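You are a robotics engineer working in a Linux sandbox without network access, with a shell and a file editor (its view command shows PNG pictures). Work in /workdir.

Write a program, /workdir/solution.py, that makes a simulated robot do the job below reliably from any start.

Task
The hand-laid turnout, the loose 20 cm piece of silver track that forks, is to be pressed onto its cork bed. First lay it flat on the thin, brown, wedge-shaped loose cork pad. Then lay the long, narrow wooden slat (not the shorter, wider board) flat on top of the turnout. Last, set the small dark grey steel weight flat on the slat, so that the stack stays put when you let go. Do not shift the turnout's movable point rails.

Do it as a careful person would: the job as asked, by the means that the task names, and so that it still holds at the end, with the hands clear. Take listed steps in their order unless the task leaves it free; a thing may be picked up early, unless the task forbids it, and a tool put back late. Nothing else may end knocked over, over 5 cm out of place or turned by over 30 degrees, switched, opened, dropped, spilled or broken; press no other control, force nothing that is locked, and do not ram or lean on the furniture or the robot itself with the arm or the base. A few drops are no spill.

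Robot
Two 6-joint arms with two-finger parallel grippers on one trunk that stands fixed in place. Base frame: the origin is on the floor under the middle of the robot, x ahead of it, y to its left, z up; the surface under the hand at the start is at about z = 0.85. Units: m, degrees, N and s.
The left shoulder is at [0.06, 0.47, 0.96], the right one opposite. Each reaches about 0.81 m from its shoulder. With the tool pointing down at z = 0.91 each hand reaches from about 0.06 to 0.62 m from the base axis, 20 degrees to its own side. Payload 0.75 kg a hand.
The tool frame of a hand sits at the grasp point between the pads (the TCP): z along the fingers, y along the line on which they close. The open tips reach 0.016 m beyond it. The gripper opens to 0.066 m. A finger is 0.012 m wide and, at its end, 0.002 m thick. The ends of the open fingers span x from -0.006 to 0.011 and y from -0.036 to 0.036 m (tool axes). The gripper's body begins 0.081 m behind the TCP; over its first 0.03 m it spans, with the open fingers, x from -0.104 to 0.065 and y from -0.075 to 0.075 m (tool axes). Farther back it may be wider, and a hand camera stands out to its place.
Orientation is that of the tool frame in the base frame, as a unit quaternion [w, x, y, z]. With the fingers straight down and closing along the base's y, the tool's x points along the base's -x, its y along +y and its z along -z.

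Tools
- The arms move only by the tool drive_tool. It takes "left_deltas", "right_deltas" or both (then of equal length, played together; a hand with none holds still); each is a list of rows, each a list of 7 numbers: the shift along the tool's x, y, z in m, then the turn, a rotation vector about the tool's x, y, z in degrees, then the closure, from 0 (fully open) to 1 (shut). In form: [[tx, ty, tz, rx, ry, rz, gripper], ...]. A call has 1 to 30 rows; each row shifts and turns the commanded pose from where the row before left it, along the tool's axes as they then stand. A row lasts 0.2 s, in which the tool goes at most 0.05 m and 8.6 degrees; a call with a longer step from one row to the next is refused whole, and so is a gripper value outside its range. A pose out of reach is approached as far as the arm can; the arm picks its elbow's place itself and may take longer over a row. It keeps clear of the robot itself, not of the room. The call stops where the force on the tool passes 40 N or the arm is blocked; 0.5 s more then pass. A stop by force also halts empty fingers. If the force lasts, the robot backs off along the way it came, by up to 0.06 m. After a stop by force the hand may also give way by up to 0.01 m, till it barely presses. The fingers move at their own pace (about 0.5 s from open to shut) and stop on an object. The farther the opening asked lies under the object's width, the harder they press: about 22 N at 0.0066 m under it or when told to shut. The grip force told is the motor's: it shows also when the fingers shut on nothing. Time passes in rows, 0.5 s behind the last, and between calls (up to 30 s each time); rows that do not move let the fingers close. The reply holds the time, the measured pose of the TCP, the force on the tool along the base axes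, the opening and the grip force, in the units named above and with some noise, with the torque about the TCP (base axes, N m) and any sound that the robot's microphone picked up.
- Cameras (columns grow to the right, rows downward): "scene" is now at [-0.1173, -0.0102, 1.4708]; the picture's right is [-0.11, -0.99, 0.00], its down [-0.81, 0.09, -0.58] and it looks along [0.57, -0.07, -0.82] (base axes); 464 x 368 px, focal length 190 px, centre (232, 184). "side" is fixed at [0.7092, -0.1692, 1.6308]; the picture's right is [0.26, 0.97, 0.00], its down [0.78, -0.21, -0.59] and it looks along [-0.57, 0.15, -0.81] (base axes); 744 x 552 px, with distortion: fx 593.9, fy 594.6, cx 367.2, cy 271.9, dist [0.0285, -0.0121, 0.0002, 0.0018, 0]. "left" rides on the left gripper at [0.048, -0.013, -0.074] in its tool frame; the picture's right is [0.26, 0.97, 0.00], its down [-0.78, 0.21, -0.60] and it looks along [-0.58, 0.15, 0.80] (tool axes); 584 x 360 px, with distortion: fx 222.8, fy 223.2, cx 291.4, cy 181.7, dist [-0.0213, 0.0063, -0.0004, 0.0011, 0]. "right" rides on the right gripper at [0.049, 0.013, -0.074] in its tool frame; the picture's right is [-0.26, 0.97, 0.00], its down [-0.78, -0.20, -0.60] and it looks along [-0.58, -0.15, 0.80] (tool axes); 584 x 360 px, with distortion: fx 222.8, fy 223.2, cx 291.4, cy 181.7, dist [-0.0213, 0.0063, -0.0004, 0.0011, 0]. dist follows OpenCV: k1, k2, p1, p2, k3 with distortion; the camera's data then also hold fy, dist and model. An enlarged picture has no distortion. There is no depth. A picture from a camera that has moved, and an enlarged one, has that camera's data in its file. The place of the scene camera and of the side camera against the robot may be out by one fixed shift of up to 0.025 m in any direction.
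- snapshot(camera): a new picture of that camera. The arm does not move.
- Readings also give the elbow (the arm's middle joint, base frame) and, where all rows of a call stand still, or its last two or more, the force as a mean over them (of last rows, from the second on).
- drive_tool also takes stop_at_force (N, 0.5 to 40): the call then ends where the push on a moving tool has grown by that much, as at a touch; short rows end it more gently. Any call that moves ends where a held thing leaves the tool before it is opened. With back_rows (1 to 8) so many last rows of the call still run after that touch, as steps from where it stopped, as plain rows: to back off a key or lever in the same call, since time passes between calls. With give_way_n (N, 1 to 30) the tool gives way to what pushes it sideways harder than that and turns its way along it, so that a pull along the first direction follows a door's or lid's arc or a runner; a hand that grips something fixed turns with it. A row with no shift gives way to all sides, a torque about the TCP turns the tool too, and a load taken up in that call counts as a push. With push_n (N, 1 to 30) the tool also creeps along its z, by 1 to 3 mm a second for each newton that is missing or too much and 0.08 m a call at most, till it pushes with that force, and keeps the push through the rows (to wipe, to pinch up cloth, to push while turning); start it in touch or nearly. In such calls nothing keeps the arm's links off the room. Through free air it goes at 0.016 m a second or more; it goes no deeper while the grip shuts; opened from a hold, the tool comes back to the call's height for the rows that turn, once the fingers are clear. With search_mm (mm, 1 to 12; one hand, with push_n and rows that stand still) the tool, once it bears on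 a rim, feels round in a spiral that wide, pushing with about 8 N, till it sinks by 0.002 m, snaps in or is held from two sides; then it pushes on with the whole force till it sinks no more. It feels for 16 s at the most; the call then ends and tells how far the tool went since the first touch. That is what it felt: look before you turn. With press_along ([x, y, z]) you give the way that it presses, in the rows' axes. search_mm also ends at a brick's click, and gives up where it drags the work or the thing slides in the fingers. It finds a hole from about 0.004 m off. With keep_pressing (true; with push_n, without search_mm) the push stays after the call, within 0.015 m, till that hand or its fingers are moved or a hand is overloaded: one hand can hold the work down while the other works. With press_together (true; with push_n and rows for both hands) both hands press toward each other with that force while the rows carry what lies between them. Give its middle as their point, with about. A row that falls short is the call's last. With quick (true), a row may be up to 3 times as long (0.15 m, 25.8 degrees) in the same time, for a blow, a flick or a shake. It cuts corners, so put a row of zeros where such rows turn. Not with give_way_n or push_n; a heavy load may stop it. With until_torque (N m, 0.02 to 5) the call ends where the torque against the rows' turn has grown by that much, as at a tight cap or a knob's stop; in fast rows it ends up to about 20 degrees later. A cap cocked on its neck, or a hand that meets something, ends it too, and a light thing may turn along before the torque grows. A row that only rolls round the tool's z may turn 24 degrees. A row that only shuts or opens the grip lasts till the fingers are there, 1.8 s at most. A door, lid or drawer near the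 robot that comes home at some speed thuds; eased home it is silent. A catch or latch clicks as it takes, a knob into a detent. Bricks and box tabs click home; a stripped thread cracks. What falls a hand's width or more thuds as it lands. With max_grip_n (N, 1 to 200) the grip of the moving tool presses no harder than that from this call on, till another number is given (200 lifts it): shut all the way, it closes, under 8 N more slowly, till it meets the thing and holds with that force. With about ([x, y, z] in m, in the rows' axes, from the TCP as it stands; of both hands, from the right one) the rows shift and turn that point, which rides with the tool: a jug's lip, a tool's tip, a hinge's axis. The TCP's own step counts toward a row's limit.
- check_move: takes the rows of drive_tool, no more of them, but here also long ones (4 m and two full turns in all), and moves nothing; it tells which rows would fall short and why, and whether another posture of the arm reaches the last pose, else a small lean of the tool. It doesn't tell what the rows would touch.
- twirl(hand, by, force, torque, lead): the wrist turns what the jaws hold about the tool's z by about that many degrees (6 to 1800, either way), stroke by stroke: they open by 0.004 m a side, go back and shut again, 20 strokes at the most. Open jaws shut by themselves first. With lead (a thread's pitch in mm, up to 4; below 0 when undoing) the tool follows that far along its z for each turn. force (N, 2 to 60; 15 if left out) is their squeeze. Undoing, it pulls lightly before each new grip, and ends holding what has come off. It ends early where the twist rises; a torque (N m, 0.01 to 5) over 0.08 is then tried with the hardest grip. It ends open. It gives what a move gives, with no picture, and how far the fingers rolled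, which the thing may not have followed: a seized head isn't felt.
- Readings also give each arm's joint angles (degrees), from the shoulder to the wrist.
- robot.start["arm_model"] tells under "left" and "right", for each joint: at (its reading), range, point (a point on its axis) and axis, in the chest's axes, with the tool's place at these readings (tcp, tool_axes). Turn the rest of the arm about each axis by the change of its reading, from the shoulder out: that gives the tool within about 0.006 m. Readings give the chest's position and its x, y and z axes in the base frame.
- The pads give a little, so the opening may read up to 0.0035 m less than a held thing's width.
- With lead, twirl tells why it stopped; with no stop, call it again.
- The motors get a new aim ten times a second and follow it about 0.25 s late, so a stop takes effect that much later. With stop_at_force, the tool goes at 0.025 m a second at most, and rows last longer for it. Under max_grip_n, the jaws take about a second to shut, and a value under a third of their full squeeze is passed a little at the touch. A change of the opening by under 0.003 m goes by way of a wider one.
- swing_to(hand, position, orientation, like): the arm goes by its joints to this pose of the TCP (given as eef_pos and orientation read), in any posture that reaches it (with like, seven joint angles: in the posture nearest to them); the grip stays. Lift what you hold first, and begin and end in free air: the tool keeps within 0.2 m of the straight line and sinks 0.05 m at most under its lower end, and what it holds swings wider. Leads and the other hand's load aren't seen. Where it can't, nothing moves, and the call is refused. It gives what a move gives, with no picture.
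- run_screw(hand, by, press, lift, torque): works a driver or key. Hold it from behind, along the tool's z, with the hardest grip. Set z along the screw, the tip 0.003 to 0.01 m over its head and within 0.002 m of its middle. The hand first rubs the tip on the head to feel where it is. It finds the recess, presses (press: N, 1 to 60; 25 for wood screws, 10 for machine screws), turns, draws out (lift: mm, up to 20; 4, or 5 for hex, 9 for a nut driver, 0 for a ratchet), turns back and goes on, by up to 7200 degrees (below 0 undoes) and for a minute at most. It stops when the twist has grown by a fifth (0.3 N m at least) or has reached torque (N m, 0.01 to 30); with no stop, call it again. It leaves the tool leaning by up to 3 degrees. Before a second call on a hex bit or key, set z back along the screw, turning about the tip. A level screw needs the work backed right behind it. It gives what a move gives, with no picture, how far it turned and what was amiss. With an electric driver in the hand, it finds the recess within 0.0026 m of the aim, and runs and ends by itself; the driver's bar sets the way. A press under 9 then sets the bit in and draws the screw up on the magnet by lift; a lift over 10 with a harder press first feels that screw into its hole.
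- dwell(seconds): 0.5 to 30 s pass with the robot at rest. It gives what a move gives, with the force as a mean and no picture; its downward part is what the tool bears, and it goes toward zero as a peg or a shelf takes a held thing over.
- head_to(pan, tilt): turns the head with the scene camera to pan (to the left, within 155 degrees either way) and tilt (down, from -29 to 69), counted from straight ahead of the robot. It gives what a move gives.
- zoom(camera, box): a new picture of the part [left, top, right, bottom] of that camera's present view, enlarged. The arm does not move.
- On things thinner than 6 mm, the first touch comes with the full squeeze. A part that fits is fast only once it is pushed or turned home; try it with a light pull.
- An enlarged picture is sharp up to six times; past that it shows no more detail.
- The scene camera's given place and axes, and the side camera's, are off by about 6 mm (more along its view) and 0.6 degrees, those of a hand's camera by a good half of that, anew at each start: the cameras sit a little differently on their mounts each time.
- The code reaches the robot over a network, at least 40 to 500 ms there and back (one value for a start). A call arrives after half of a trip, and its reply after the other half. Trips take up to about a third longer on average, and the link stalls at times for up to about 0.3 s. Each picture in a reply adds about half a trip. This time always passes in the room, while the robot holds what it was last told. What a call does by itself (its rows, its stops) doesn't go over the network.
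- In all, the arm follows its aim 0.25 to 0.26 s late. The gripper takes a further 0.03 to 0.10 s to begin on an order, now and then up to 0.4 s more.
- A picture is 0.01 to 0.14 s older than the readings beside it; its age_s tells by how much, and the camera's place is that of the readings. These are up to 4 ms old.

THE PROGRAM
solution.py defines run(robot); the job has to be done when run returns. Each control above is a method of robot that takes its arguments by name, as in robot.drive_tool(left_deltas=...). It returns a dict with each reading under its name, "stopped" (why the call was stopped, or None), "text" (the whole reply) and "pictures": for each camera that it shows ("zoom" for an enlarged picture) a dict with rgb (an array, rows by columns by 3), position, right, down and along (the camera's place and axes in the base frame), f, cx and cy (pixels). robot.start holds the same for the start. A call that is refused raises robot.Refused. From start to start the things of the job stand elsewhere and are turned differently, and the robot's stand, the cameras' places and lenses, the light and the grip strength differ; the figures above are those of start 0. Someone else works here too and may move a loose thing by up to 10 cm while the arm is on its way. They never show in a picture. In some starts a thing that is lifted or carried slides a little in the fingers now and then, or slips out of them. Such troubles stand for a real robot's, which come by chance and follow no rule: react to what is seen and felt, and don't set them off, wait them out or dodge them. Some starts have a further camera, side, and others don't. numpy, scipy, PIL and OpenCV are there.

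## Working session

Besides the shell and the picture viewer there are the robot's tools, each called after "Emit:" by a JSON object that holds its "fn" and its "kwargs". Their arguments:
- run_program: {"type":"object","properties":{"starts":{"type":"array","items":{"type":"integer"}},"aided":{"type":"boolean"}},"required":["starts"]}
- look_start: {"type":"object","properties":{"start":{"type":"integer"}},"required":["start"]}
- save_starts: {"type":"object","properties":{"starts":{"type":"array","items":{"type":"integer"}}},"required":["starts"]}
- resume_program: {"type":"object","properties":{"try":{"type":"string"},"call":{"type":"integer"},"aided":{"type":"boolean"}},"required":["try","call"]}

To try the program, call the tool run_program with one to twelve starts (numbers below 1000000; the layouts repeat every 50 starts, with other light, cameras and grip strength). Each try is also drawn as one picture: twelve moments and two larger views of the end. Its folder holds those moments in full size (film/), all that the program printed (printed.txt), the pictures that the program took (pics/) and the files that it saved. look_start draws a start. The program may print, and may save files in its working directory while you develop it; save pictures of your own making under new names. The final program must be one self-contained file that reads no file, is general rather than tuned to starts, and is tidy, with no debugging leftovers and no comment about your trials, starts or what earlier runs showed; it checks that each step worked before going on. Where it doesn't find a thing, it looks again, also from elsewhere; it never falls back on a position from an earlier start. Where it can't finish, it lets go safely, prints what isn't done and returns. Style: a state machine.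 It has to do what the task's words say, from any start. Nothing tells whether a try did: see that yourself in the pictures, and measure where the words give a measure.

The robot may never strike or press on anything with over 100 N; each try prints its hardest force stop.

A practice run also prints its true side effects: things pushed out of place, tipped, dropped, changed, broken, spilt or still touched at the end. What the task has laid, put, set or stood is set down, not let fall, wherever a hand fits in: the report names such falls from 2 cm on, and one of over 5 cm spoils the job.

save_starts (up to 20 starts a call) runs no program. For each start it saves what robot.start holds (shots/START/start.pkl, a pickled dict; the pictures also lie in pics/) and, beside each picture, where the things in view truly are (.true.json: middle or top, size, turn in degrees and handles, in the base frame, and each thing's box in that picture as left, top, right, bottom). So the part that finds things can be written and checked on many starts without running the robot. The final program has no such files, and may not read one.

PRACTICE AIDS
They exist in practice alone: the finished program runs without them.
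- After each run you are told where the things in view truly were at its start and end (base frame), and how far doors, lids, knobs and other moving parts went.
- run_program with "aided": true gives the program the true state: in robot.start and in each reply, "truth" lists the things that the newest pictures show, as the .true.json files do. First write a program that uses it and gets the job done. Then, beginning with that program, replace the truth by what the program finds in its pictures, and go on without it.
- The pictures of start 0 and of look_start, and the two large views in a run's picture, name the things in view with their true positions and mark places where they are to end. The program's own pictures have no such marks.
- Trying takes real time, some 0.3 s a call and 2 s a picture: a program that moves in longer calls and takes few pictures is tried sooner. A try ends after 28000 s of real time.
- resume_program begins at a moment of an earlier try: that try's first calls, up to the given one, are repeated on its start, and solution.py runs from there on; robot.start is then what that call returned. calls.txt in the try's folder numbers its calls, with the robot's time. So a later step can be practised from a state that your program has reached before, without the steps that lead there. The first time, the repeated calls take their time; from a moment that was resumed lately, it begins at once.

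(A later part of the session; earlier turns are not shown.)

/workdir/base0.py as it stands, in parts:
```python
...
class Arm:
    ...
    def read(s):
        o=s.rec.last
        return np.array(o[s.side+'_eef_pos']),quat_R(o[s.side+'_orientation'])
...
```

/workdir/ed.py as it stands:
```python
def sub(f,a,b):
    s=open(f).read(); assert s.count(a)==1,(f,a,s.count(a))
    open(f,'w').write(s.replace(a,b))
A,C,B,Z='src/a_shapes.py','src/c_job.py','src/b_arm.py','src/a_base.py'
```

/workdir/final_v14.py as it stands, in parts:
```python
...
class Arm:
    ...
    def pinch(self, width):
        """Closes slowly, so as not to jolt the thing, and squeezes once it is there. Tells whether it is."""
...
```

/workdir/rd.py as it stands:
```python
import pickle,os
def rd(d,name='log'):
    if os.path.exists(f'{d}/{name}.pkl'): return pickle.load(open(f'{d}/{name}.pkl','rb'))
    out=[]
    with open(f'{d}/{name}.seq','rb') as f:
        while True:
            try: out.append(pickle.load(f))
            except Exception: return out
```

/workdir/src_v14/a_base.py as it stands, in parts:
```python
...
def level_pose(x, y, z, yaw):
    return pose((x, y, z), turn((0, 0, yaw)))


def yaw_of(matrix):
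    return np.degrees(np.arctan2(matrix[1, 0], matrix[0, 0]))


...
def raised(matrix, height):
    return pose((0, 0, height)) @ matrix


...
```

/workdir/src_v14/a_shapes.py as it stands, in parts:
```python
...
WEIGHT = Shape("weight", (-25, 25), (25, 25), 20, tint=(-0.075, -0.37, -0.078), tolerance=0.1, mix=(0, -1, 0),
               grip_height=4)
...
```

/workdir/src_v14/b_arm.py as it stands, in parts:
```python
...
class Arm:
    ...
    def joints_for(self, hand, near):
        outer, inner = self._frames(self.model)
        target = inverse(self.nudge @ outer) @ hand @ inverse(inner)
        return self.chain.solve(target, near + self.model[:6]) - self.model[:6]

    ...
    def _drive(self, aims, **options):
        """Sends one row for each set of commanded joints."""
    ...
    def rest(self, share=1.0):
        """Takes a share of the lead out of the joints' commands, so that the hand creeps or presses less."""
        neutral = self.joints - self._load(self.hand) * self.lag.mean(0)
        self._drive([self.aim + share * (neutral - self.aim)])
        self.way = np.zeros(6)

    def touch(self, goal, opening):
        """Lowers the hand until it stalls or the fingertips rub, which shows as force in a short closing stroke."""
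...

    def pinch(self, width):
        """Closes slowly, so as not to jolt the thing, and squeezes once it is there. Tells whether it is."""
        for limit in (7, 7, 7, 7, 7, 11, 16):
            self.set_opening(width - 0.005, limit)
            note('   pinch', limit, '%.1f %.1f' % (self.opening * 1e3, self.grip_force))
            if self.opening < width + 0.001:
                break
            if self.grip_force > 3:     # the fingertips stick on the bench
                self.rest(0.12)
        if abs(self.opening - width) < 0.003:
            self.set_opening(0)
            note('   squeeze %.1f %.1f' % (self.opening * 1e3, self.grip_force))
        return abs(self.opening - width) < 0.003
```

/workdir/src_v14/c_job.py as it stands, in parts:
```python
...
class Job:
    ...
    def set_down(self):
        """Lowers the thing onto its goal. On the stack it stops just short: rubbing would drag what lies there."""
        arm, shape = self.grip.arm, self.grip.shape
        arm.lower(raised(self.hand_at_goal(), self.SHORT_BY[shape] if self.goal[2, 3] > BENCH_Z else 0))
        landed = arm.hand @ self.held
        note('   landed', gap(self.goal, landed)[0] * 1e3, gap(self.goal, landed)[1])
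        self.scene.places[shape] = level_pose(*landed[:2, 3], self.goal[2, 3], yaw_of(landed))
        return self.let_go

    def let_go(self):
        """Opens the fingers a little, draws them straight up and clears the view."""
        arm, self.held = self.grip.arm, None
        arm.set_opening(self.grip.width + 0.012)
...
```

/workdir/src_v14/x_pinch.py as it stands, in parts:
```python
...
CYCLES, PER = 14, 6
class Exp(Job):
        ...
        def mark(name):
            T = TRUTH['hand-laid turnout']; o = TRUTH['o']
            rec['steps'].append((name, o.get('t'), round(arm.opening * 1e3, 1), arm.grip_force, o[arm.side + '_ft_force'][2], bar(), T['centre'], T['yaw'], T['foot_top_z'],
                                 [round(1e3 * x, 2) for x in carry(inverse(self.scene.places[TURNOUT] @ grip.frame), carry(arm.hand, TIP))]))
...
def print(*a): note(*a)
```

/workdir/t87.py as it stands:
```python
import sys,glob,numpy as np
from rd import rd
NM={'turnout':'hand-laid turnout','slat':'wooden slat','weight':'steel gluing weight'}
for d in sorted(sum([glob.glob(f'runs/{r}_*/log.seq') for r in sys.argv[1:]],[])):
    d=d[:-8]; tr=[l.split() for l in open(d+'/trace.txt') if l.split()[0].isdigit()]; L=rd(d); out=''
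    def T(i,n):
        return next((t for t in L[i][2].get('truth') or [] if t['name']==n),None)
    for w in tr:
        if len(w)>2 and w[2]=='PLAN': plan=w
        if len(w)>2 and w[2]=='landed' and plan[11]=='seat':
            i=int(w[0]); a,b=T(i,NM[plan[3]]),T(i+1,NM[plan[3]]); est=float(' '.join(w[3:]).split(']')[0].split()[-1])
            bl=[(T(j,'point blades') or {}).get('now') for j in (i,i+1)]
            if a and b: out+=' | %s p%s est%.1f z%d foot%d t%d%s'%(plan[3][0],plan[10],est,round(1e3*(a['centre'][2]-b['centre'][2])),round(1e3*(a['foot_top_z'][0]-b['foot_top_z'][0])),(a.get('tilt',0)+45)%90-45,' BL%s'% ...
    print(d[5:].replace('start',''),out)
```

Emit:
{"fn": "resume_program", "kwargs": {"try": "052_start1013", "call": 150, "aided": true}}

```text
start 1013: the program ran to its end; ended at 230 s after 7 calls; force stops 0; side effects: none; picture: runs/054_start1013/film.png
truly, at the start (base frame, m): hand-laid turnout middle [0.359, -0.01, 0.851], turned -90.0 degrees; cork turnout pad middle [0.371, -0.11, 0.851], turned 36.0 degrees; wooden slat middle [0.504, 0.13, 0.852], turned 124.0 degrees; steel gluing weight middle [0.369, 0.118, 0.86], turned 108.0 degrees; throw bar middle [0.273, 0.002, 0.851], slid to 0.0 (shut 0.0, open 0.002); point blades middle [0.326, -0.002, 0.852], turned to 0.0 degrees (shut 0.0, open 1.0); tie stub middle [0.585, 0.124, 0.851], turned -40.0 degrees; sanding block middle [0.535, 0.325, 0.865], turned -86.0 degrees; basswood tie board middle [0.522, -0.33, 0.851], turned -90.0 degrees; dried glue flake middle [0.626, -0.066, 0.85], turned -90.0 degrees; needle file middle [0.629, -0.038, 0.851], turned -55.0 degrees; glue spreader middle [0.61, 0.13, 0.852], turned -90.0 degrees; scrap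 of sandpaper middle [0.62, 0.076, 0.852]
truly, at the end (base frame, m): hand-laid turnout middle [0.377, -0.119, 0.854], turned -48.0 degrees; cork turnout pad middle [0.371, -0.111, 0.851], turned 36.0 degrees; wooden slat middle [0.373, -0.113, 0.858], turned 39.0 degrees; steel gluing weight middle [0.373, -0.113, 0.87], turned 39.0 degrees; throw bar middle [0.306, -0.168, 0.854], slid to 0.0 (shut 0.0, open 0.002); dried glue flake middle [0.626, -0.066, 0.85], turned -90.0 degrees; needle file middle [0.629, -0.038, 0.851], turned -55.0 degrees; basswood tie board middle [0.522, -0.33, 0.851], turned -90.0 degrees; scrap of sandpaper middle [0.62, 0.076, 0.852]; tie stub middle [0.585, 0.124, 0.851], turned -40.0 degrees; glue spreader middle [0.61, 0.13, 0.852], turned -90.0 degrees; yellow foam shim middle [0.721, 0.009, 0.851], turned -90.0 degrees; bent tie offcut middle [0.739, -0.028, 0.851], turned -90.0 degrees; sanding block middle [0.535, 0.325, 0.865], turned -86.0 degrees; art brush middle [0.39, -0.485, 0.855], turned -2.0 degrees; pencil middle [0.515, 0.55, 0.854], turned -87.0 degrees
truly, parts that move: throw bar slides from 0 (shut) to 2 (open) mm: 0 at the start, 0 to 0 on the way, 0 at the end; point blades turns from 0 (shut) to 1 (open) degrees: 0 at the start, 0 to 0 on the way, 0 at the end
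start 222.8 0.0244 31.4 [0.373, -0.113, 0.873] [0.863, 0.883] 0 None None
1 224.2 0.0249 3.5 [0.373, -0.113, 0.872] [0.862, 0.882] 0 None None
1 225.2 0.0249 3.5 [0.373, -0.113, 0.872] [0.862, 0.882] 0 None None
1 226.1 0.0249 3.3 [0.373, -0.113, 0.872] [0.861, 0.882] 0 None None
1 227.0 0.0249 3.8 [0.373, -0.113, 0.871] [0.861, 0.881] 0 None None
1 227.9 0.0249 3.3 [0.373, -0.113, 0.871] [0.861, 0.881] 0 None None
1 228.8 0.0249 2.9 [0.373, -0.113, 0.871] [0.861, 0.881] 0 None None
open 229.9 0.0367 0.1 [0.373, -0.113, 0.87] [0.86, 0.88] 0 None None
```

```bash
cd /workdir && cat > solution.py <<'E'
def run(robot):
    o=robot.start
    print(o['left_gripper_width'],o['left_grasp_force'],o['left_ft_force'])
E
grep -h -B3 -A4 "pinch 7" runs/05[2]*/trace.txt runs/04[1-47]*/trace.txt | grep -E "pinch|squeeze" | awk '{printf "%s ", $0; if($3=="squeeze") print ""}' | awk '$NF+0>0 && $(NF-1)<22' | sed 's/  */ /g' | cut -c1-160
```

```text
 20 37.0 pinch 7 19.0 9.7 21 38.2 squeeze 18.3 28.2 
 53 86.6 pinch 7 18.8 8.3 54 88.3 squeeze 18.5 29.2 
 20 38.7 pinch 7 25.4 4.6 22 40.9 pinch 7 19.1 6.4 23 42.4 squeeze 18.4 29.1 
 21 35.0 pinch 7 18.9 5.2 22 35.9 squeeze 18.1 33.3 
 21 36.0 pinch 7 19.3 6.3 22 37.0 squeeze 18.4 24.7 
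 66 97.0 pinch 7 18.8 6.6 67 98.5 squeeze 18.5 23.5 
 88 128.2 pinch 7 19.0 5.5 89 129.8 squeeze 18.6 22.0 
 20 31.6 pinch 7 19.1 7.6 21 32.7 squeeze 18.4 28.6 
 41 63.4 pinch 7 19.7 4.4 42 65.0 squeeze 18.3 29.5 
 23 40.0 pinch 7 18.9 7.9 24 40.8 squeeze 18.2 28.8 
 25 42.1 pinch 7 18.9 6.1 26 43.6 squeeze 18.7 21.2 
 20 37.8 pinch 7 19.3 5.8 21 38.8 squeeze 18.4 19.9 
 21 39.5 pinch 7 22.4 4.7 23 42.0 pinch 7 18.8 7.9 24 43.1 squeeze 18.4 29.3 
 20 32.2 pinch 7 19.0 7.8 21 33.5 squeeze 18.6 30.1 
 23 36.5 pinch 7 18.9 5.2 24 37.5 squeeze 18.2 24.5 
 21 37.5 pinch 7 19.2 3.9 22 38.8 squeeze 18.3 31.5 
 22 33.7 pinch 7 18.6 8.6 23 34.8 squeeze 18.4 29.1 
 25 44.3 pinch 7 19.0 5.7 26 45.3 squeeze 18.4 33.3 
 28 41.6 pinch 7 19.0 5.8 29 43.0 squeeze 18.3 26.1 
 23 32.8 pinch 7 14.8 0.1 40 60.4 pinch 7 18.9 6.3 41 62.0 squeeze 18.6 25.8 
 25 35.8 pinch 7 19.6 6.2 26 36.9 squeeze 18.7 19.4 
 26 46.3 pinch 7 19.0 7.8 27 47.6 squeeze 18.5 28.3 
 32 53.4 pinch 7 21.6 4.4 34 55.4 pinch 7 18.6 6.1 35 56.7 squeeze 18.1 24.2 
 60 90.5 pinch 7 25.0 4.4 62 92.0 pinch 7 19.6 3.5 63 93.2 squeeze 18.6 26.1 
 21 32.6 pinch 7 19.1 7.0 22 33.6 squeeze 18.1 29.3 
```

Emit:
{"fn": "resume_program", "kwargs": {"try": "046_start930", "call": 25}}

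```text
start 930: the program ran to its end; ended at 40 s after 0 calls; force stops 0; side effects: turnout is still touched; picture: runs/055_start930/film.png
truly, at the start (base frame, m): hand-laid turnout middle [0.409, 0.04, 0.851], turned -90.0 degrees; cork turnout pad middle [0.464, -0.109, 0.851], turned 96.0 degrees; wooden slat middle [0.532, 0.135, 0.852], turned 22.0 degrees; steel gluing weight middle [0.408, 0.226, 0.86], turned -71.0 degrees; throw bar middle [0.323, 0.052, 0.851], slid to 0.0 (shut 0.0, open 0.002); point blades middle [0.376, 0.048, 0.852], turned to 0.0 degrees (shut 0.0, open 1.0); basswood tie board middle [0.572, -0.28, 0.851], turned -90.0 degrees; art brush middle [0.44, -0.435, 0.855], turned -2.0 degrees; dried glue flake middle [0.676, -0.016, 0.85], turned -90.0 degrees; sanding block middle [0.585, 0.375, 0.865], turned -86.0 degrees; needle file middle [0.679, 0.012, 0.851], turned -55.0 degrees; glue spreader middle [0.66, 0.18, 0.852], turned -90.0 degrees; scrap of sandpaper middle [0.67, 0.126, 0.852]; tie stain jar lid middle [0.44, -0.51, 0.895], turned -90.0 degrees; tie stain jar middle [0.44, -0.51, 0.874], turned -90.0 degrees
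truly, at the end (base frame, m): hand-laid turnout middle [0.41, 0.041, 0.851], turned -90.0 degrees; cork turnout pad middle [0.464, -0.109, 0.851], turned 96.0 degrees; wooden slat middle [0.532, 0.135, 0.852], turned 22.0 degrees; steel gluing weight middle [0.408, 0.226, 0.86], turned -71.0 degrees; point blades middle [0.376, 0.049, 0.852], turned to 0.1 degrees (shut 0.0, open 1.0); throw bar middle [0.324, 0.052, 0.851], slid to 0.0001 (shut 0.0, open 0.002); needle file middle [0.679, 0.012, 0.851], turned -55.0 degrees; scrap of sandpaper middle [0.67, 0.126, 0.852]; dried glue flake middle [0.676, -0.016, 0.85], turned -90.0 degrees; tie stain jar lid middle [0.44, -0.51, 0.895], turned -90.0 degrees; glue spreader middle [0.66, 0.18, 0.852], turned -90.0 degrees; art brush middle [0.44, -0.435, 0.855], turned -2.0 degrees; tie stain jar middle [0.44, -0.51, 0.874], turned -90.0 degrees; teaspoon middle [0.34, -0.55, 0.857], turned -85.0 degrees; basswood tie board middle [0.572, -0.28, 0.851], turned -90.0 degrees; sanding block middle [0.585, 0.375, 0.865], turned -86.0 degrees
truly, parts that move: throw bar slides from 0 (shut) to 2 (open) mm: 0 at the start, 0 to 0.1 on the way, 0.1 at the end; point blades turns from 0 (shut) to 1 (open) degrees: 0 at the start, 0 to 0.1 on the way, 0.1 at the end
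0.019 7.2 [5.6, -7.7, 10.8]
```

Emit:
{"fn": "resume_program", "kwargs": {"try": "046_start930", "call": 24}}

```text
start 930: the program ran to its end; ended at 39 s after 0 calls; force stops 0; side effects: turnout is still touched; picture: runs/056_start930/film.png
truly, at the start (base frame, m): hand-laid turnout middle [0.409, 0.04, 0.851], turned -90.0 degrees; cork turnout pad middle [0.464, -0.109, 0.851], turned 96.0 degrees; wooden slat middle [0.532, 0.135, 0.852], turned 22.0 degrees; steel gluing weight middle [0.408, 0.226, 0.86], turned -71.0 degrees; throw bar middle [0.323, 0.052, 0.851], slid to 0.0 (shut 0.0, open 0.002); point blades middle [0.376, 0.048, 0.852], turned to 0.0 degrees (shut 0.0, open 1.0); basswood tie board middle [0.572, -0.28, 0.851], turned -90.0 degrees; art brush middle [0.44, -0.435, 0.855], turned -2.0 degrees; dried glue flake middle [0.676, -0.016, 0.85], turned -90.0 degrees; sanding block middle [0.585, 0.375, 0.865], turned -86.0 degrees; needle file middle [0.679, 0.012, 0.851], turned -55.0 degrees; glue spreader middle [0.66, 0.18, 0.852], turned -90.0 degrees; scrap of sandpaper middle [0.67, 0.126, 0.852]; tie stain jar lid middle [0.44, -0.51, 0.895], turned -90.0 degrees; tie stain jar middle [0.44, -0.51, 0.874], turned -90.0 degrees
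truly, at the end (base frame, m): hand-laid turnout middle [0.41, 0.041, 0.851], turned -90.0 degrees; cork turnout pad middle [0.464, -0.109, 0.851], turned 96.0 degrees; wooden slat middle [0.532, 0.135, 0.852], turned 22.0 degrees; steel gluing weight middle [0.408, 0.226, 0.86], turned -71.0 degrees; point blades middle [0.376, 0.049, 0.852], turned to 0.1 degrees (shut 0.0, open 1.0); throw bar middle [0.324, 0.052, 0.851], slid to 0.0001 (shut 0.0, open 0.002); needle file middle [0.679, 0.012, 0.851], turned -55.0 degrees; scrap of sandpaper middle [0.67, 0.126, 0.852]; dried glue flake middle [0.676, -0.016, 0.85], turned -90.0 degrees; tie stain jar lid middle [0.44, -0.51, 0.895], turned -90.0 degrees; glue spreader middle [0.66, 0.18, 0.852], turned -90.0 degrees; art brush middle [0.44, -0.435, 0.855], turned -2.0 degrees; tie stain jar middle [0.44, -0.51, 0.874], turned -90.0 degrees; teaspoon middle [0.34, -0.55, 0.857], turned -85.0 degrees; basswood tie board middle [0.572, -0.28, 0.851], turned -90.0 degrees; sanding block middle [0.585, 0.375, 0.865], turned -86.0 degrees
truly, parts that move: throw bar slides from 0 (shut) to 2 (open) mm: 0 at the start, 0 to 0.1 on the way, 0.1 at the end; point blades turns from 0 (shut) to 1 (open) degrees: 0 at the start, 0 to 0.1 on the way, 0.1 at the end
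0.0193 7.8 [2.1, -3.6, 9.3]
```

```bash
cd /workdir && cat src/x_pinch.py; cat build.sh
```

```text
import json
TRUTH = {}
def keep(s, n, k, o):
    for t in o.get('truth') or []: TRUTH[t['name']] = t
    TRUTH['o'] = o
Recorder.keep = keep
def bar(): return round(1e3 * TRUTH.get('throw bar', {}).get('now', 0), 1), TRUTH.get('point blades', {}).get('now', 0)
VARIANTS = [dict(side=0)]
def ramp(arm, last, limit):
    ws = np.linspace(arm.asked_opening, last, 31)[1:]
    reply = arm.robot.drive_tool(**{arm.side + '_deltas': [[0, 0, 0, 0, 0, 0, float(1 - w / FULL_OPENING)] for w in ws]}, max_grip_n=limit)
    arm._read(reply); arm.asked_opening = last
    if reply['stopped']: arm.aim = arm.joints.copy(); raise Trouble(reply['stopped'])
CYCLES, PER = 14, 6
class Exp(Job):
    MAX_CARRIES = CYCLES; MAX_TROUBLES = 30
    count = 0
    def decide(self):
        self.rng = rng = getattr(self, 'rng', None) or np.random.default_rng(int(abs(self.robot.start['left_eef_pos'][0]) * 1e4))
        scene = self.scene; place = scene.places[TURNOUT]; room = scene.room(TURNOUT)
        spots, cramped = free_spots(TURNOUT, room); options = []
        for grip in Grip.choices(self.arms, TURNOUT):
            if grip.drags: continue
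            costs = grip.taking_cost(scene, room, []) + grip.cost(flat(place), spots) + 3 * cramped + 2 * rng.random(len(cramped)) + 2 * rng.random() + np.abs(spots[0] - flat(place)[0]) / 0.1 - np.minimum(np.abs(np.angle(spots[1] / flat(place)[1])), 0.8)
            options.append((costs.min(), grip, cheapest_spot(spots, costs), 'spot'))
        _, self.grip, self.goal, self.purpose = min(options, key=lambda o: o[0]); self.carries += 1
        return self.approach
    def one(self, hand):
        grip, arm = self.grip, self.grip.arm
        self.count += 1; vi = self.count % len(VARIANTS); v = VARIANTS[vi]
        rec = dict(v=vi, side=arm.side, flip=grip.flip, off=grip.offset, steps=[])
        def mark(name):
            T = TRUTH['hand-laid turnout']; o = TRUTH['o']
            rec['steps'].append((name, o.get('t'), round(arm.opening * 1e3, 1), arm.grip_force, o[arm.side + '_ft_force'][2], bar(), T['centre'], T['yaw'], T['foot_top_z'],
                                 [round(1e3 * x, 2) for x in carry(inverse(self.scene.places[TURNOUT] @ grip.frame), carry(arm.hand, TIP))]))
        arm.touch(hand, grip.width + 0.008); mark('touch')
        if v.get('ramp'):
            ramp(arm, grip.width - 0.003, v['ramp']); mark('ramp')
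        for d in v.get('stage', ()):
            arm.set_opening(grip.width + d, 7); mark('stage')
        for k, limit in enumerate((7, 7, 7, 7, 7, 11, 16)):
            arm.set_opening(grip.width - 0.005, limit); mark('p%g' % limit + ('_%d' % k if limit == 7 else ''))
            if arm.opening < grip.width + 0.001: break
            if arm.grip_force > 3: arm.rest(0.12)
        if abs(arm.opening - grip.width) < 0.003:
            arm.set_opening(0); mark('squeeze')
        open('pinch.jl', 'a').write(json.dumps(rec) + '\n')
        if abs(arm.opening - grip.width) > 0.003: raise Trouble('missed')
    def grasp(self):
        grip, arm, shape = self.grip, self.grip.arm, TURNOUT
        for k in range(PER):
            place = self.scene.places[shape]; hand = grip.hand(place)
            self.one(hand)
            if k < PER - 1:
                y = carry(inverse(place @ grip.frame), carry(arm.hand, TIP))[1]
                self.scene.places[shape] = place @ pose((0, y, 0)); hand = grip.hand(self.scene.places[shape])
                arm.set_opening(grip.width + 0.012); arm.move(raised(hand, 0.016), step=0.008)
                if k in (1, 3): self.confirm(shape); hand = grip.hand(self.scene.places[shape])
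                arm.settle(hand, 0.009)
        along, _, up = carry(inverse(place), arm.hand[:3, 3]) - carry(inverse(place), hand[:3, 3])
        self.held = inverse(hand) @ place @ pose((-along, 0, -up))
        arm.move(raised(arm.hand, 0.008), raised(arm.hand, self.CLEARANCE), step=0.008)
        self.check_load()
        return self.transport
Job = Exp
import builtins
def print(*a): note(*a)
cd /workdir/src; cat a_base.py a_shapes.py b_arm.py c_job.py dev.py > ../solution.py; python3 -m py_compile ../solution.py
```

```bash
cd /workdir && python3 - <<'E'
s=open('src/x_pinch.py').read()
s=s.replace("VARIANTS = [dict(side=0)]","VARIANTS = [dict(), dict(slack=0.0), dict(slack=0.0035)]").replace("CYCLES, PER = 14, 6","CYCLES, PER = 7, 7")
s=s.replace("arm.touch(hand, grip.width + 0.008); mark('touch')","""arm.touch(hand, grip.width + 0.008)
        extra = arm.joints_for(raised(arm.hand, -0.0012), arm.joints) - arm.joints_for(arm.hand, arm.joints)
        arm._drive([arm.aim + extra]); mark('touch')""")
s=s.replace("if arm.grip_force > 3: arm.rest(0.12)","""if arm.grip_force > 3:
                if 'slack' in v: arm.asked_opening = arm.opening + v['slack']
                arm.rest(0.12); mark('rest')""")
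open('src/x_stick.py','w').write(s)
E
sh build.sh; cat src/x_stick.py >> solution.py
```

```text
(no output)
```

Emit:
{"fn": "run_program", "kwargs": {"starts": [930,1007,1027,1005], "aided": true}}

```text
start 930: the program ran to its end; ended at 1409 s after 1095 calls; force stops 0; side effects: none; picture: runs/057_start930/film.png
truly, at the start (base frame, m): hand-laid turnout middle [0.409, 0.04, 0.851], turned -90.0 degrees; cork turnout pad middle [0.464, -0.109, 0.851], turned 96.0 degrees; wooden slat middle [0.532, 0.135, 0.852], turned 22.0 degrees; steel gluing weight middle [0.408, 0.226, 0.86], turned -71.0 degrees; throw bar middle [0.323, 0.052, 0.851], slid to 0.0 (shut 0.0, open 0.002); point blades middle [0.376, 0.048, 0.852], turned to 0.0 degrees (shut 0.0, open 1.0); basswood tie board middle [0.572, -0.28, 0.851], turned -90.0 degrees; art brush middle [0.44, -0.435, 0.855], turned -2.0 degrees; dried glue flake middle [0.676, -0.016, 0.85], turned -90.0 degrees; sanding block middle [0.585, 0.375, 0.865], turned -86.0 degrees; needle file middle [0.679, 0.012, 0.851], turned -55.0 degrees; glue spreader middle [0.66, 0.18, 0.852], turned -90.0 degrees; scrap of sandpaper middle [0.67, 0.126, 0.852]; tie stain jar lid middle [0.44, -0.51, 0.895], turned -90.0 degrees; tie stain jar middle [0.44, -0.51, 0.874], turned -90.0 degrees
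truly, at the end (base frame, m): hand-laid turnout middle [0.425, 0.054, 0.851], turned -116.0 degrees; cork turnout pad middle [0.464, -0.109, 0.851], turned 96.0 degrees; wooden slat middle [0.532, 0.135, 0.852], turned 22.0 degrees; steel gluing weight middle [0.408, 0.226, 0.86], turned -71.0 degrees; tie stain jar lid middle [0.44, -0.51, 0.895], turned -90.0 degrees; art brush middle [0.44, -0.435, 0.855], turned -2.0 degrees; tie stain jar middle [0.44, -0.51, 0.874], turned -90.0 degrees; teaspoon middle [0.34, -0.55, 0.857], turned -85.0 degrees; throw bar middle [0.353, 0.102, 0.851], slid to 0.0 (shut 0.0, open 0.002); paper cup middle [0.44, -0.64, 0.906], turned -90.0 degrees; sanding block middle [0.585, 0.375, 0.865], turned -86.0 degrees; tumbler middle [0.54, -0.55, 0.896], turned -90.0 degrees; point blades middle [0.399, 0.076, 0.852], turned to 0.0 degrees (shut 0.0, open 1.0); basswood tie board middle [0.572, -0.28, 0.851], turned -90.0 degrees
truly, parts that move: throw bar slides from 0 (shut) to 2 (open) mm: 0 at the start, 0 to 0 on the way, 0 at the end; point blades turns from 0 (shut) to 1 (open) degrees: 0 at the start, 0 to 0 on the way, 0 at the end

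start 1007: the program ran to its end; ended at 1458 s after 1104 calls; force stops 0; side effects: none; picture: runs/057_start1007/film.png
truly, at the start (base frame, m): hand-laid turnout middle [0.359, -0.01, 0.851], turned -90.0 degrees; cork turnout pad middle [0.315, -0.157, 0.851], turned -140.0 degrees; wooden slat middle [0.398, 0.222, 0.852], turned 5.0 degrees; steel gluing weight middle [0.493, 0.05, 0.86], turned -14.0 degrees; point blades middle [0.326, -0.002, 0.852], turned to 0.0 degrees (shut 0.0, open 1.0); throw bar middle [0.273, 0.001, 0.851], slid to 0.0 (shut 0.0, open 0.002); sanding block middle [0.535, 0.325, 0.865], turned -86.0 degrees; tie stub middle [0.585, 0.124, 0.851], turned -40.0 degrees; glue spreader middle [0.61, 0.13, 0.852], turned -90.0 degrees; track cleaning block middle [0.615, 0.33, 0.859], turned -82.0 degrees; basswood tie board middle [0.522, -0.33, 0.851], turned -90.0 degrees; scrap of sandpaper middle [0.62, 0.076, 0.852]; dried glue flake middle [0.626, -0.066, 0.85], turned -90.0 degrees; needle file middle [0.629, -0.039, 0.851], turned -55.0 degrees; spool of solder middle [0.598, 0.43, 0.866], turned -90.0 degrees; nippers handle middle [0.724, 0.17, 0.857], turned to -0.0 degrees (shut 0.0, open 56.0)
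truly, at the end (base frame, m): hand-laid turnout middle [0.333, 0.078, 0.851], turned 34.0 degrees; cork turnout pad middle [0.315, -0.157, 0.851], turned -140.0 degrees; wooden slat middle [0.398, 0.222, 0.852], turned 5.0 degrees; steel gluing weight middle [0.493, 0.05, 0.86], turned -14.0 degrees; tie stain jar lid middle [0.39, -0.56, 0.895], turned -90.0 degrees; art brush middle [0.39, -0.485, 0.855], turned -2.0 degrees; tie stain jar middle [0.39, -0.56, 0.874], turned -90.0 degrees; teaspoon middle [0.29, -0.6, 0.857], turned -85.0 degrees; sanding block middle [0.535, 0.325, 0.865], turned -86.0 degrees; basswood tie board middle [0.522, -0.33, 0.851], turned -90.0 degrees; tumbler middle [0.49, -0.6, 0.896], turned -90.0 degrees; pencil middle [0.515, 0.55, 0.854], turned -87.0 degrees; paper cup middle [0.39, -0.69, 0.906], turned -90.0 degrees; point blades middle [0.345, 0.046, 0.852], turned to 0.5 degrees (shut 0.0, open 1.0); spool of solder middle [0.598, 0.43, 0.866], turned -90.0 degrees; track cleaning block middle [0.615, 0.33, 0.859], turned -82.0 degrees
truly, parts that move: point blades turns from 0 (shut) to 1 (open) degrees: 0 at the start, 0 to 0.5 on the way, 0.5 at the end; throw bar slides from 0 (shut) to 2 (open) mm: 0 at the start, 0 to 0.8 on the way, 0.7 at the end; nippers handle turns from 0 (shut) to 56 (open) degrees: -0 at the start, -0 to -0 on the way, -0 at the end

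start 1027: the program ran to its end; ended at 1604 s after 1105 calls; force stops 0; side effects: none; picture: runs/057_start1027/film.png
truly, at the start (base frame, m): hand-laid turnout middle [0.409, -0.06, 0.851], turned -90.0 degrees; cork turnout pad middle [0.323, -0.267, 0.851], turned 81.0 degrees; wooden slat middle [0.462, 0.09, 0.852], turned 140.0 degrees; steel gluing weight middle [0.313, 0.125, 0.86], turned 97.0 degrees; throw bar middle [0.323, -0.049, 0.851], slid to 0.0 (shut 0.0, open 0.002); point blades middle [0.376, -0.052, 0.852], turned to 0.0 degrees (shut 0.0, open 1.0); sanding block middle [0.585, 0.275, 0.865], turned -86.0 degrees; basswood tie board middle [0.572, -0.38, 0.851], turned -90.0 degrees; glue spreader middle [0.66, 0.08, 0.852], turned -90.0 degrees
truly, at the end (base frame, m): hand-laid turnout middle [0.387, -0.028, 0.851], turned 19.0 degrees; cork turnout pad middle [0.323, -0.267, 0.851], turned 81.0 degrees; wooden slat middle [0.462, 0.09, 0.852], turned 140.0 degrees; steel gluing weight middle [0.313, 0.125, 0.86], turned 97.0 degrees; art brush middle [0.44, -0.535, 0.855], turned -2.0 degrees; tie stain jar lid middle [0.44, -0.61, 0.895], turned -90.0 degrees; throw bar middle [0.403, -0.113, 0.851], slid to 0.0 (shut 0.0, open 0.002); tie stain jar middle [0.44, -0.61, 0.874], turned -90.0 degrees; basswood tie board middle [0.572, -0.38, 0.851], turned -90.0 degrees; teaspoon middle [0.34, -0.65, 0.857], turned -85.0 degrees; point blades middle [0.39, -0.062, 0.852], turned to 0.0 degrees (shut 0.0, open 1.0); sanding block middle [0.585, 0.275, 0.865], turned -86.0 degrees; pencil middle [0.565, 0.5, 0.854], turned -87.0 degrees
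truly, parts that move: throw bar slides from 0 (shut) to 2 (open) mm: 0 at the start, 0 to 0.1 on the way, 0 at the end; point blades turns from 0 (shut) to 1 (open) degrees: 0 at the start, 0 to 0.1 on the way, 0 at the end; nippers handle turns from 0 (shut) to 56 (open) degrees: -0 at the start, -0 to -0 on the way, -0 at the end

start 1005: the program ran to its end; ended at 1494 s after 1066 calls; force stops 0; side effects: none; picture: runs/057_start1005/film.png
truly, at the start (base frame, m): hand-laid turnout middle [0.359, -0.06, 0.851], turned -90.0 degrees; cork turnout pad middle [0.366, -0.191, 0.851], turned -11.0 degrees; wooden slat middle [0.395, 0.201, 0.852], turned 123.0 degrees; steel gluing weight middle [0.288, 0.06, 0.86], turned 4.0 degrees; point blades middle [0.326, -0.052, 0.852], turned to 0.0 degrees (shut 0.0, open 1.0); throw bar middle [0.273, -0.048, 0.851], slid to 0.0 (shut 0.0, open 0.002); sanding block middle [0.535, 0.275, 0.865], turned -86.0 degrees; dried glue flake middle [0.626, -0.116, 0.85], turned -90.0 degrees; needle file middle [0.629, -0.088, 0.851], turned -55.0 degrees; basswood tie board middle [0.522, -0.38, 0.851], turned -90.0 degrees; glue spreader middle [0.61, 0.08, 0.852], turned -90.0 degrees; scrap of sandpaper middle [0.62, 0.026, 0.852]; track cleaning block middle [0.615, 0.28, 0.859], turned -82.0 degrees; spool of solder middle [0.598, 0.38, 0.866], turned -90.0 degrees; yellow foam shim middle [0.721, -0.041, 0.851], turned -90.0 degrees; art brush middle [0.39, -0.535, 0.855], turned -2.0 degrees
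truly, at the end (base frame, m): hand-laid turnout middle [0.364, 0.019, 0.851], turned -12.0 degrees; cork turnout pad middle [0.366, -0.191, 0.851], turned -11.0 degrees; wooden slat middle [0.395, 0.201, 0.852], turned 123.0 degrees; steel gluing weight middle [0.288, 0.06, 0.86], turned 4.0 degrees; art brush middle [0.39, -0.535, 0.855], turned -2.0 degrees; tie stain jar lid middle [0.39, -0.61, 0.895], turned -90.0 degrees; basswood tie board middle [0.522, -0.38, 0.851], turned -90.0 degrees; tie stain jar middle [0.39, -0.61, 0.874], turned -90.0 degrees; sanding block middle [0.535, 0.275, 0.865], turned -86.0 degrees; pencil middle [0.515, 0.5, 0.854], turned -87.0 degrees; teaspoon middle [0.29, -0.65, 0.857], turned -85.0 degrees; throw bar middle [0.335, -0.063, 0.851], slid to 0.0 (shut 0.0, open 0.002); spool of solder middle [0.598, 0.38, 0.866], turned -90.0 degrees; tumbler middle [0.49, -0.65, 0.896], turned -90.0 degrees; track cleaning block middle [0.615, 0.28, 0.859], turned -82.0 degrees; point blades middle [0.349, -0.012, 0.852], turned to 0.0 degrees (shut 0.0, open 1.0)
truly, parts that move: point blades turns from 0 (shut) to 1 (open) degrees: 0 at the start, 0 to 0 on the way, 0 at the end; throw bar slides from 0 (shut) to 2 (open) mm: 0 at the start, 0 to 0 on the way, 0 at the end; nippers handle turns from 0 (shut) to 56 (open) degrees: -0 at the start, -0 to -0 on the way, -0 at the end
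```

```bash
cd /workdir && cp final_v14.py solution.py; cat > t88.py <<'E'
import json,glob,sys,collections,numpy as np
R=collections.defaultdict(list)
for f in sorted(glob.glob(f'runs/{sys.argv[1]}_*/pinch.jl')):
    last=[0,0]
    for l in open(f):
        r=json.loads(l); S=r['steps']; ch=[]
        for i,s in enumerate(S):
            if max(abs(s[5][0]-last[0]),abs(s[5][1]-last[1]))>0.04: ch.append((s[0],last,s[5]))
            last=s[5]
        n=sum(s[0]=='rest' for s in S); snap=any(s[0]=='rest' and s[2]<20.2 for s in S)
        R[r['v']].append((n,snap,bool([c for c in ch if c[0]!='touch']),S[-1][0]=='squeeze',S[-1][1]-S[0][1],any(s[0] in('p11','p16') for s in S)))
        if ch: print(f[5:18],'v',r['v'],ch,[(s[0],s[2]) for s in S][-6:])
for v,x in sorted(R.items()):
    x=np.array(x,float); print(v,len(x),'stuck',(x[:,0]>0).sum(),'rests %.1f'%x[:,0].mean(),'snap',x[:,1].sum(),'moved',x[:,2].sum(),'ok',x[:,3].sum(),'time %.1f'%x[:,4].mean(),'hard',x[:,5].sum())
E
python3 t88.py 057; grep -h TROUBLE runs/057*/trace.txt | cut -c1-100
```

```text
057_start1007 v 0 [('p7_0', [0.0, 0.0], [0.3, 0.2])] [('touch', 27.9), ('p7_0', 19.0), ('squeeze', 18.1)]
057_start1007 v 0 [('squeeze', [0.3, 0.2], [0.8, 0.5])] [('touch', 27.0), ('p7_0', 20.0), ('squeeze', 18.2)]
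057_start1007 v 2 [('p7_1', [0.8, 0.5], [0.7, 0.5])] [('touch', 28.2), ('p7_0', 24.9), ('rest', 27.8), ('p7_1', 19.1), ('squeeze', 18.5)]
057_start1007 v 2 [('p7_1', [0.7, 0.5], [0.7, 0.4])] [('touch', 28.7), ('p7_0', 27.4), ('rest', 30.2), ('p7_1', 19.2), ('squeeze', 18.3)]
057_start1007 v 1 [('p7_2', [0.7, 0.4], [0.7, 0.5])] [('p7_0', 24.0), ('rest', 24.0), ('p7_1', 20.5), ('rest', 20.2), ('p7_2', 19.2), ('squeeze', 18.7)]
057_start1027 v 2 [('p7_1', [0.0, 0.0], [0.1, 0.1])] [('touch', 26.7), ('p7_0', 22.2), ('rest', 26.2), ('p7_1', 19.1), ('squeeze', 18.1)]
057_start1027 v 0 [('p7_0', [0.1, 0.1], [0.0, 0.0])] [('touch', 27.4), ('p7_0', 18.7), ('squeeze', 18.3)]
0 72 stuck 20 rests 0.4 snap 14.0 moved 3.0 ok 72.0 time 5.3 hard 0.0
1 76 stuck 29 rests 0.5 snap 0.0 moved 1.0 ok 76.0 time 7.1 hard 0.0
2 76 stuck 29 rests 0.5 snap 0.0 moved 3.0 ok 76.0 time 6.6 hard 0.0
```

```bash
cd /workdir && python3 - <<'E'
import json,glob,collections,re
c=collections.Counter()
for f in glob.glob('runs/057_*/pinch.jl'):
    for l in open(f):
        S=json.loads(l)['steps']; c[S[-2][2]]+=1
print(sorted(c.items()))
c=collections.Counter()
for f in glob.glob('runs/0[345]*/trace.txt'):
    for m in re.findall(r'pinch \d+ ([\d.]+) [\d.]+\n.*squeeze',open(f).read()): c[float(m)]+=1
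print(sorted(c.items()))
E
```

```text
[(18.3, 1), (18.4, 2), (18.5, 3), (18.6, 11), (18.7, 21), (18.8, 39), (18.9, 37), (19.0, 34), (19.1, 36), (19.2, 17), (19.3, 12), (19.4, 4), (19.5, 1), (19.6, 2), (19.8, 2), (19.9, 1), (20.0, 1)]
[(18.6, 2), (18.8, 5), (18.9, 6), (19.0, 9), (19.1, 7), (19.2, 2), (19.3, 6), (19.4, 1), (19.6, 2), (19.7, 1), (24.6, 1), (24.7, 8), (24.8, 21), (24.9, 12), (25.0, 6), (25.1, 3), (27.1, 1), (31.2, 1), (31.3, 4), (31.4, 7), (31.5, 10), (31.6, 11), (31.7, 10), (31.8, 5), (31.9, 3), (32.0, 1)]
```

```bash
cd /workdir && python3 - <<'E'
from ed import *
sub(B,"""            if self.opening < width + 0.001:
                break
            if self.grip_force > 3:     # the fingertips stick on the bench
                self.rest(0.12)
""","""            if self.opening < width + 0.0004:
                break
            if self.grip_force > 3:     # the fingertips stick on the bench and must not snap shut as they come free
                self.asked_opening = self.opening
                self.rest(0.12)
""")
sub(B,"""    def pinch(self, width):
""","""    def slacken(self):
        \"\"\"Grips so lightly that a heavy load creeps down its last millimetres and lands without a bump.\"\"\"
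        self._drive([self.aim] * 50, max_grip_n=1)

    def pinch(self, width):
""")
sub(C,"""        self.scene.places[shape] = level_pose(*landed[:2, 3], self.goal[2, 3], yaw_of(landed))
        return self.let_go
""","""        self.scene.places[shape] = level_pose(*landed[:2, 3], self.goal[2, 3], yaw_of(landed))
        if shape is WEIGHT and self.purpose == "seat":
            self.held = None
            arm.slacken()
        return self.let_go
""")
E
sh build.sh; sed -i 's/a,b=T(i,NM\[plan\[3\]\]),T(i+1,NM\[plan\[3\]\])/k=3 if plan[3]=="weight" and len(sys.argv[1])==3 and sys.argv[1]>"057" else 1; a,b=T(i,NM[plan[3]]),T(i+k,NM[plan[3]]); c=T(i+k-1,NM[plan[3]]); out+=" [%d]"%round(1e3*(c["centre"][2]-b["centre"][2])) if k>1 and b and c else ""/; s/for j in (i,i+1)/for j in (i,i+k)/' t87.py
```

```text
(no output)
```

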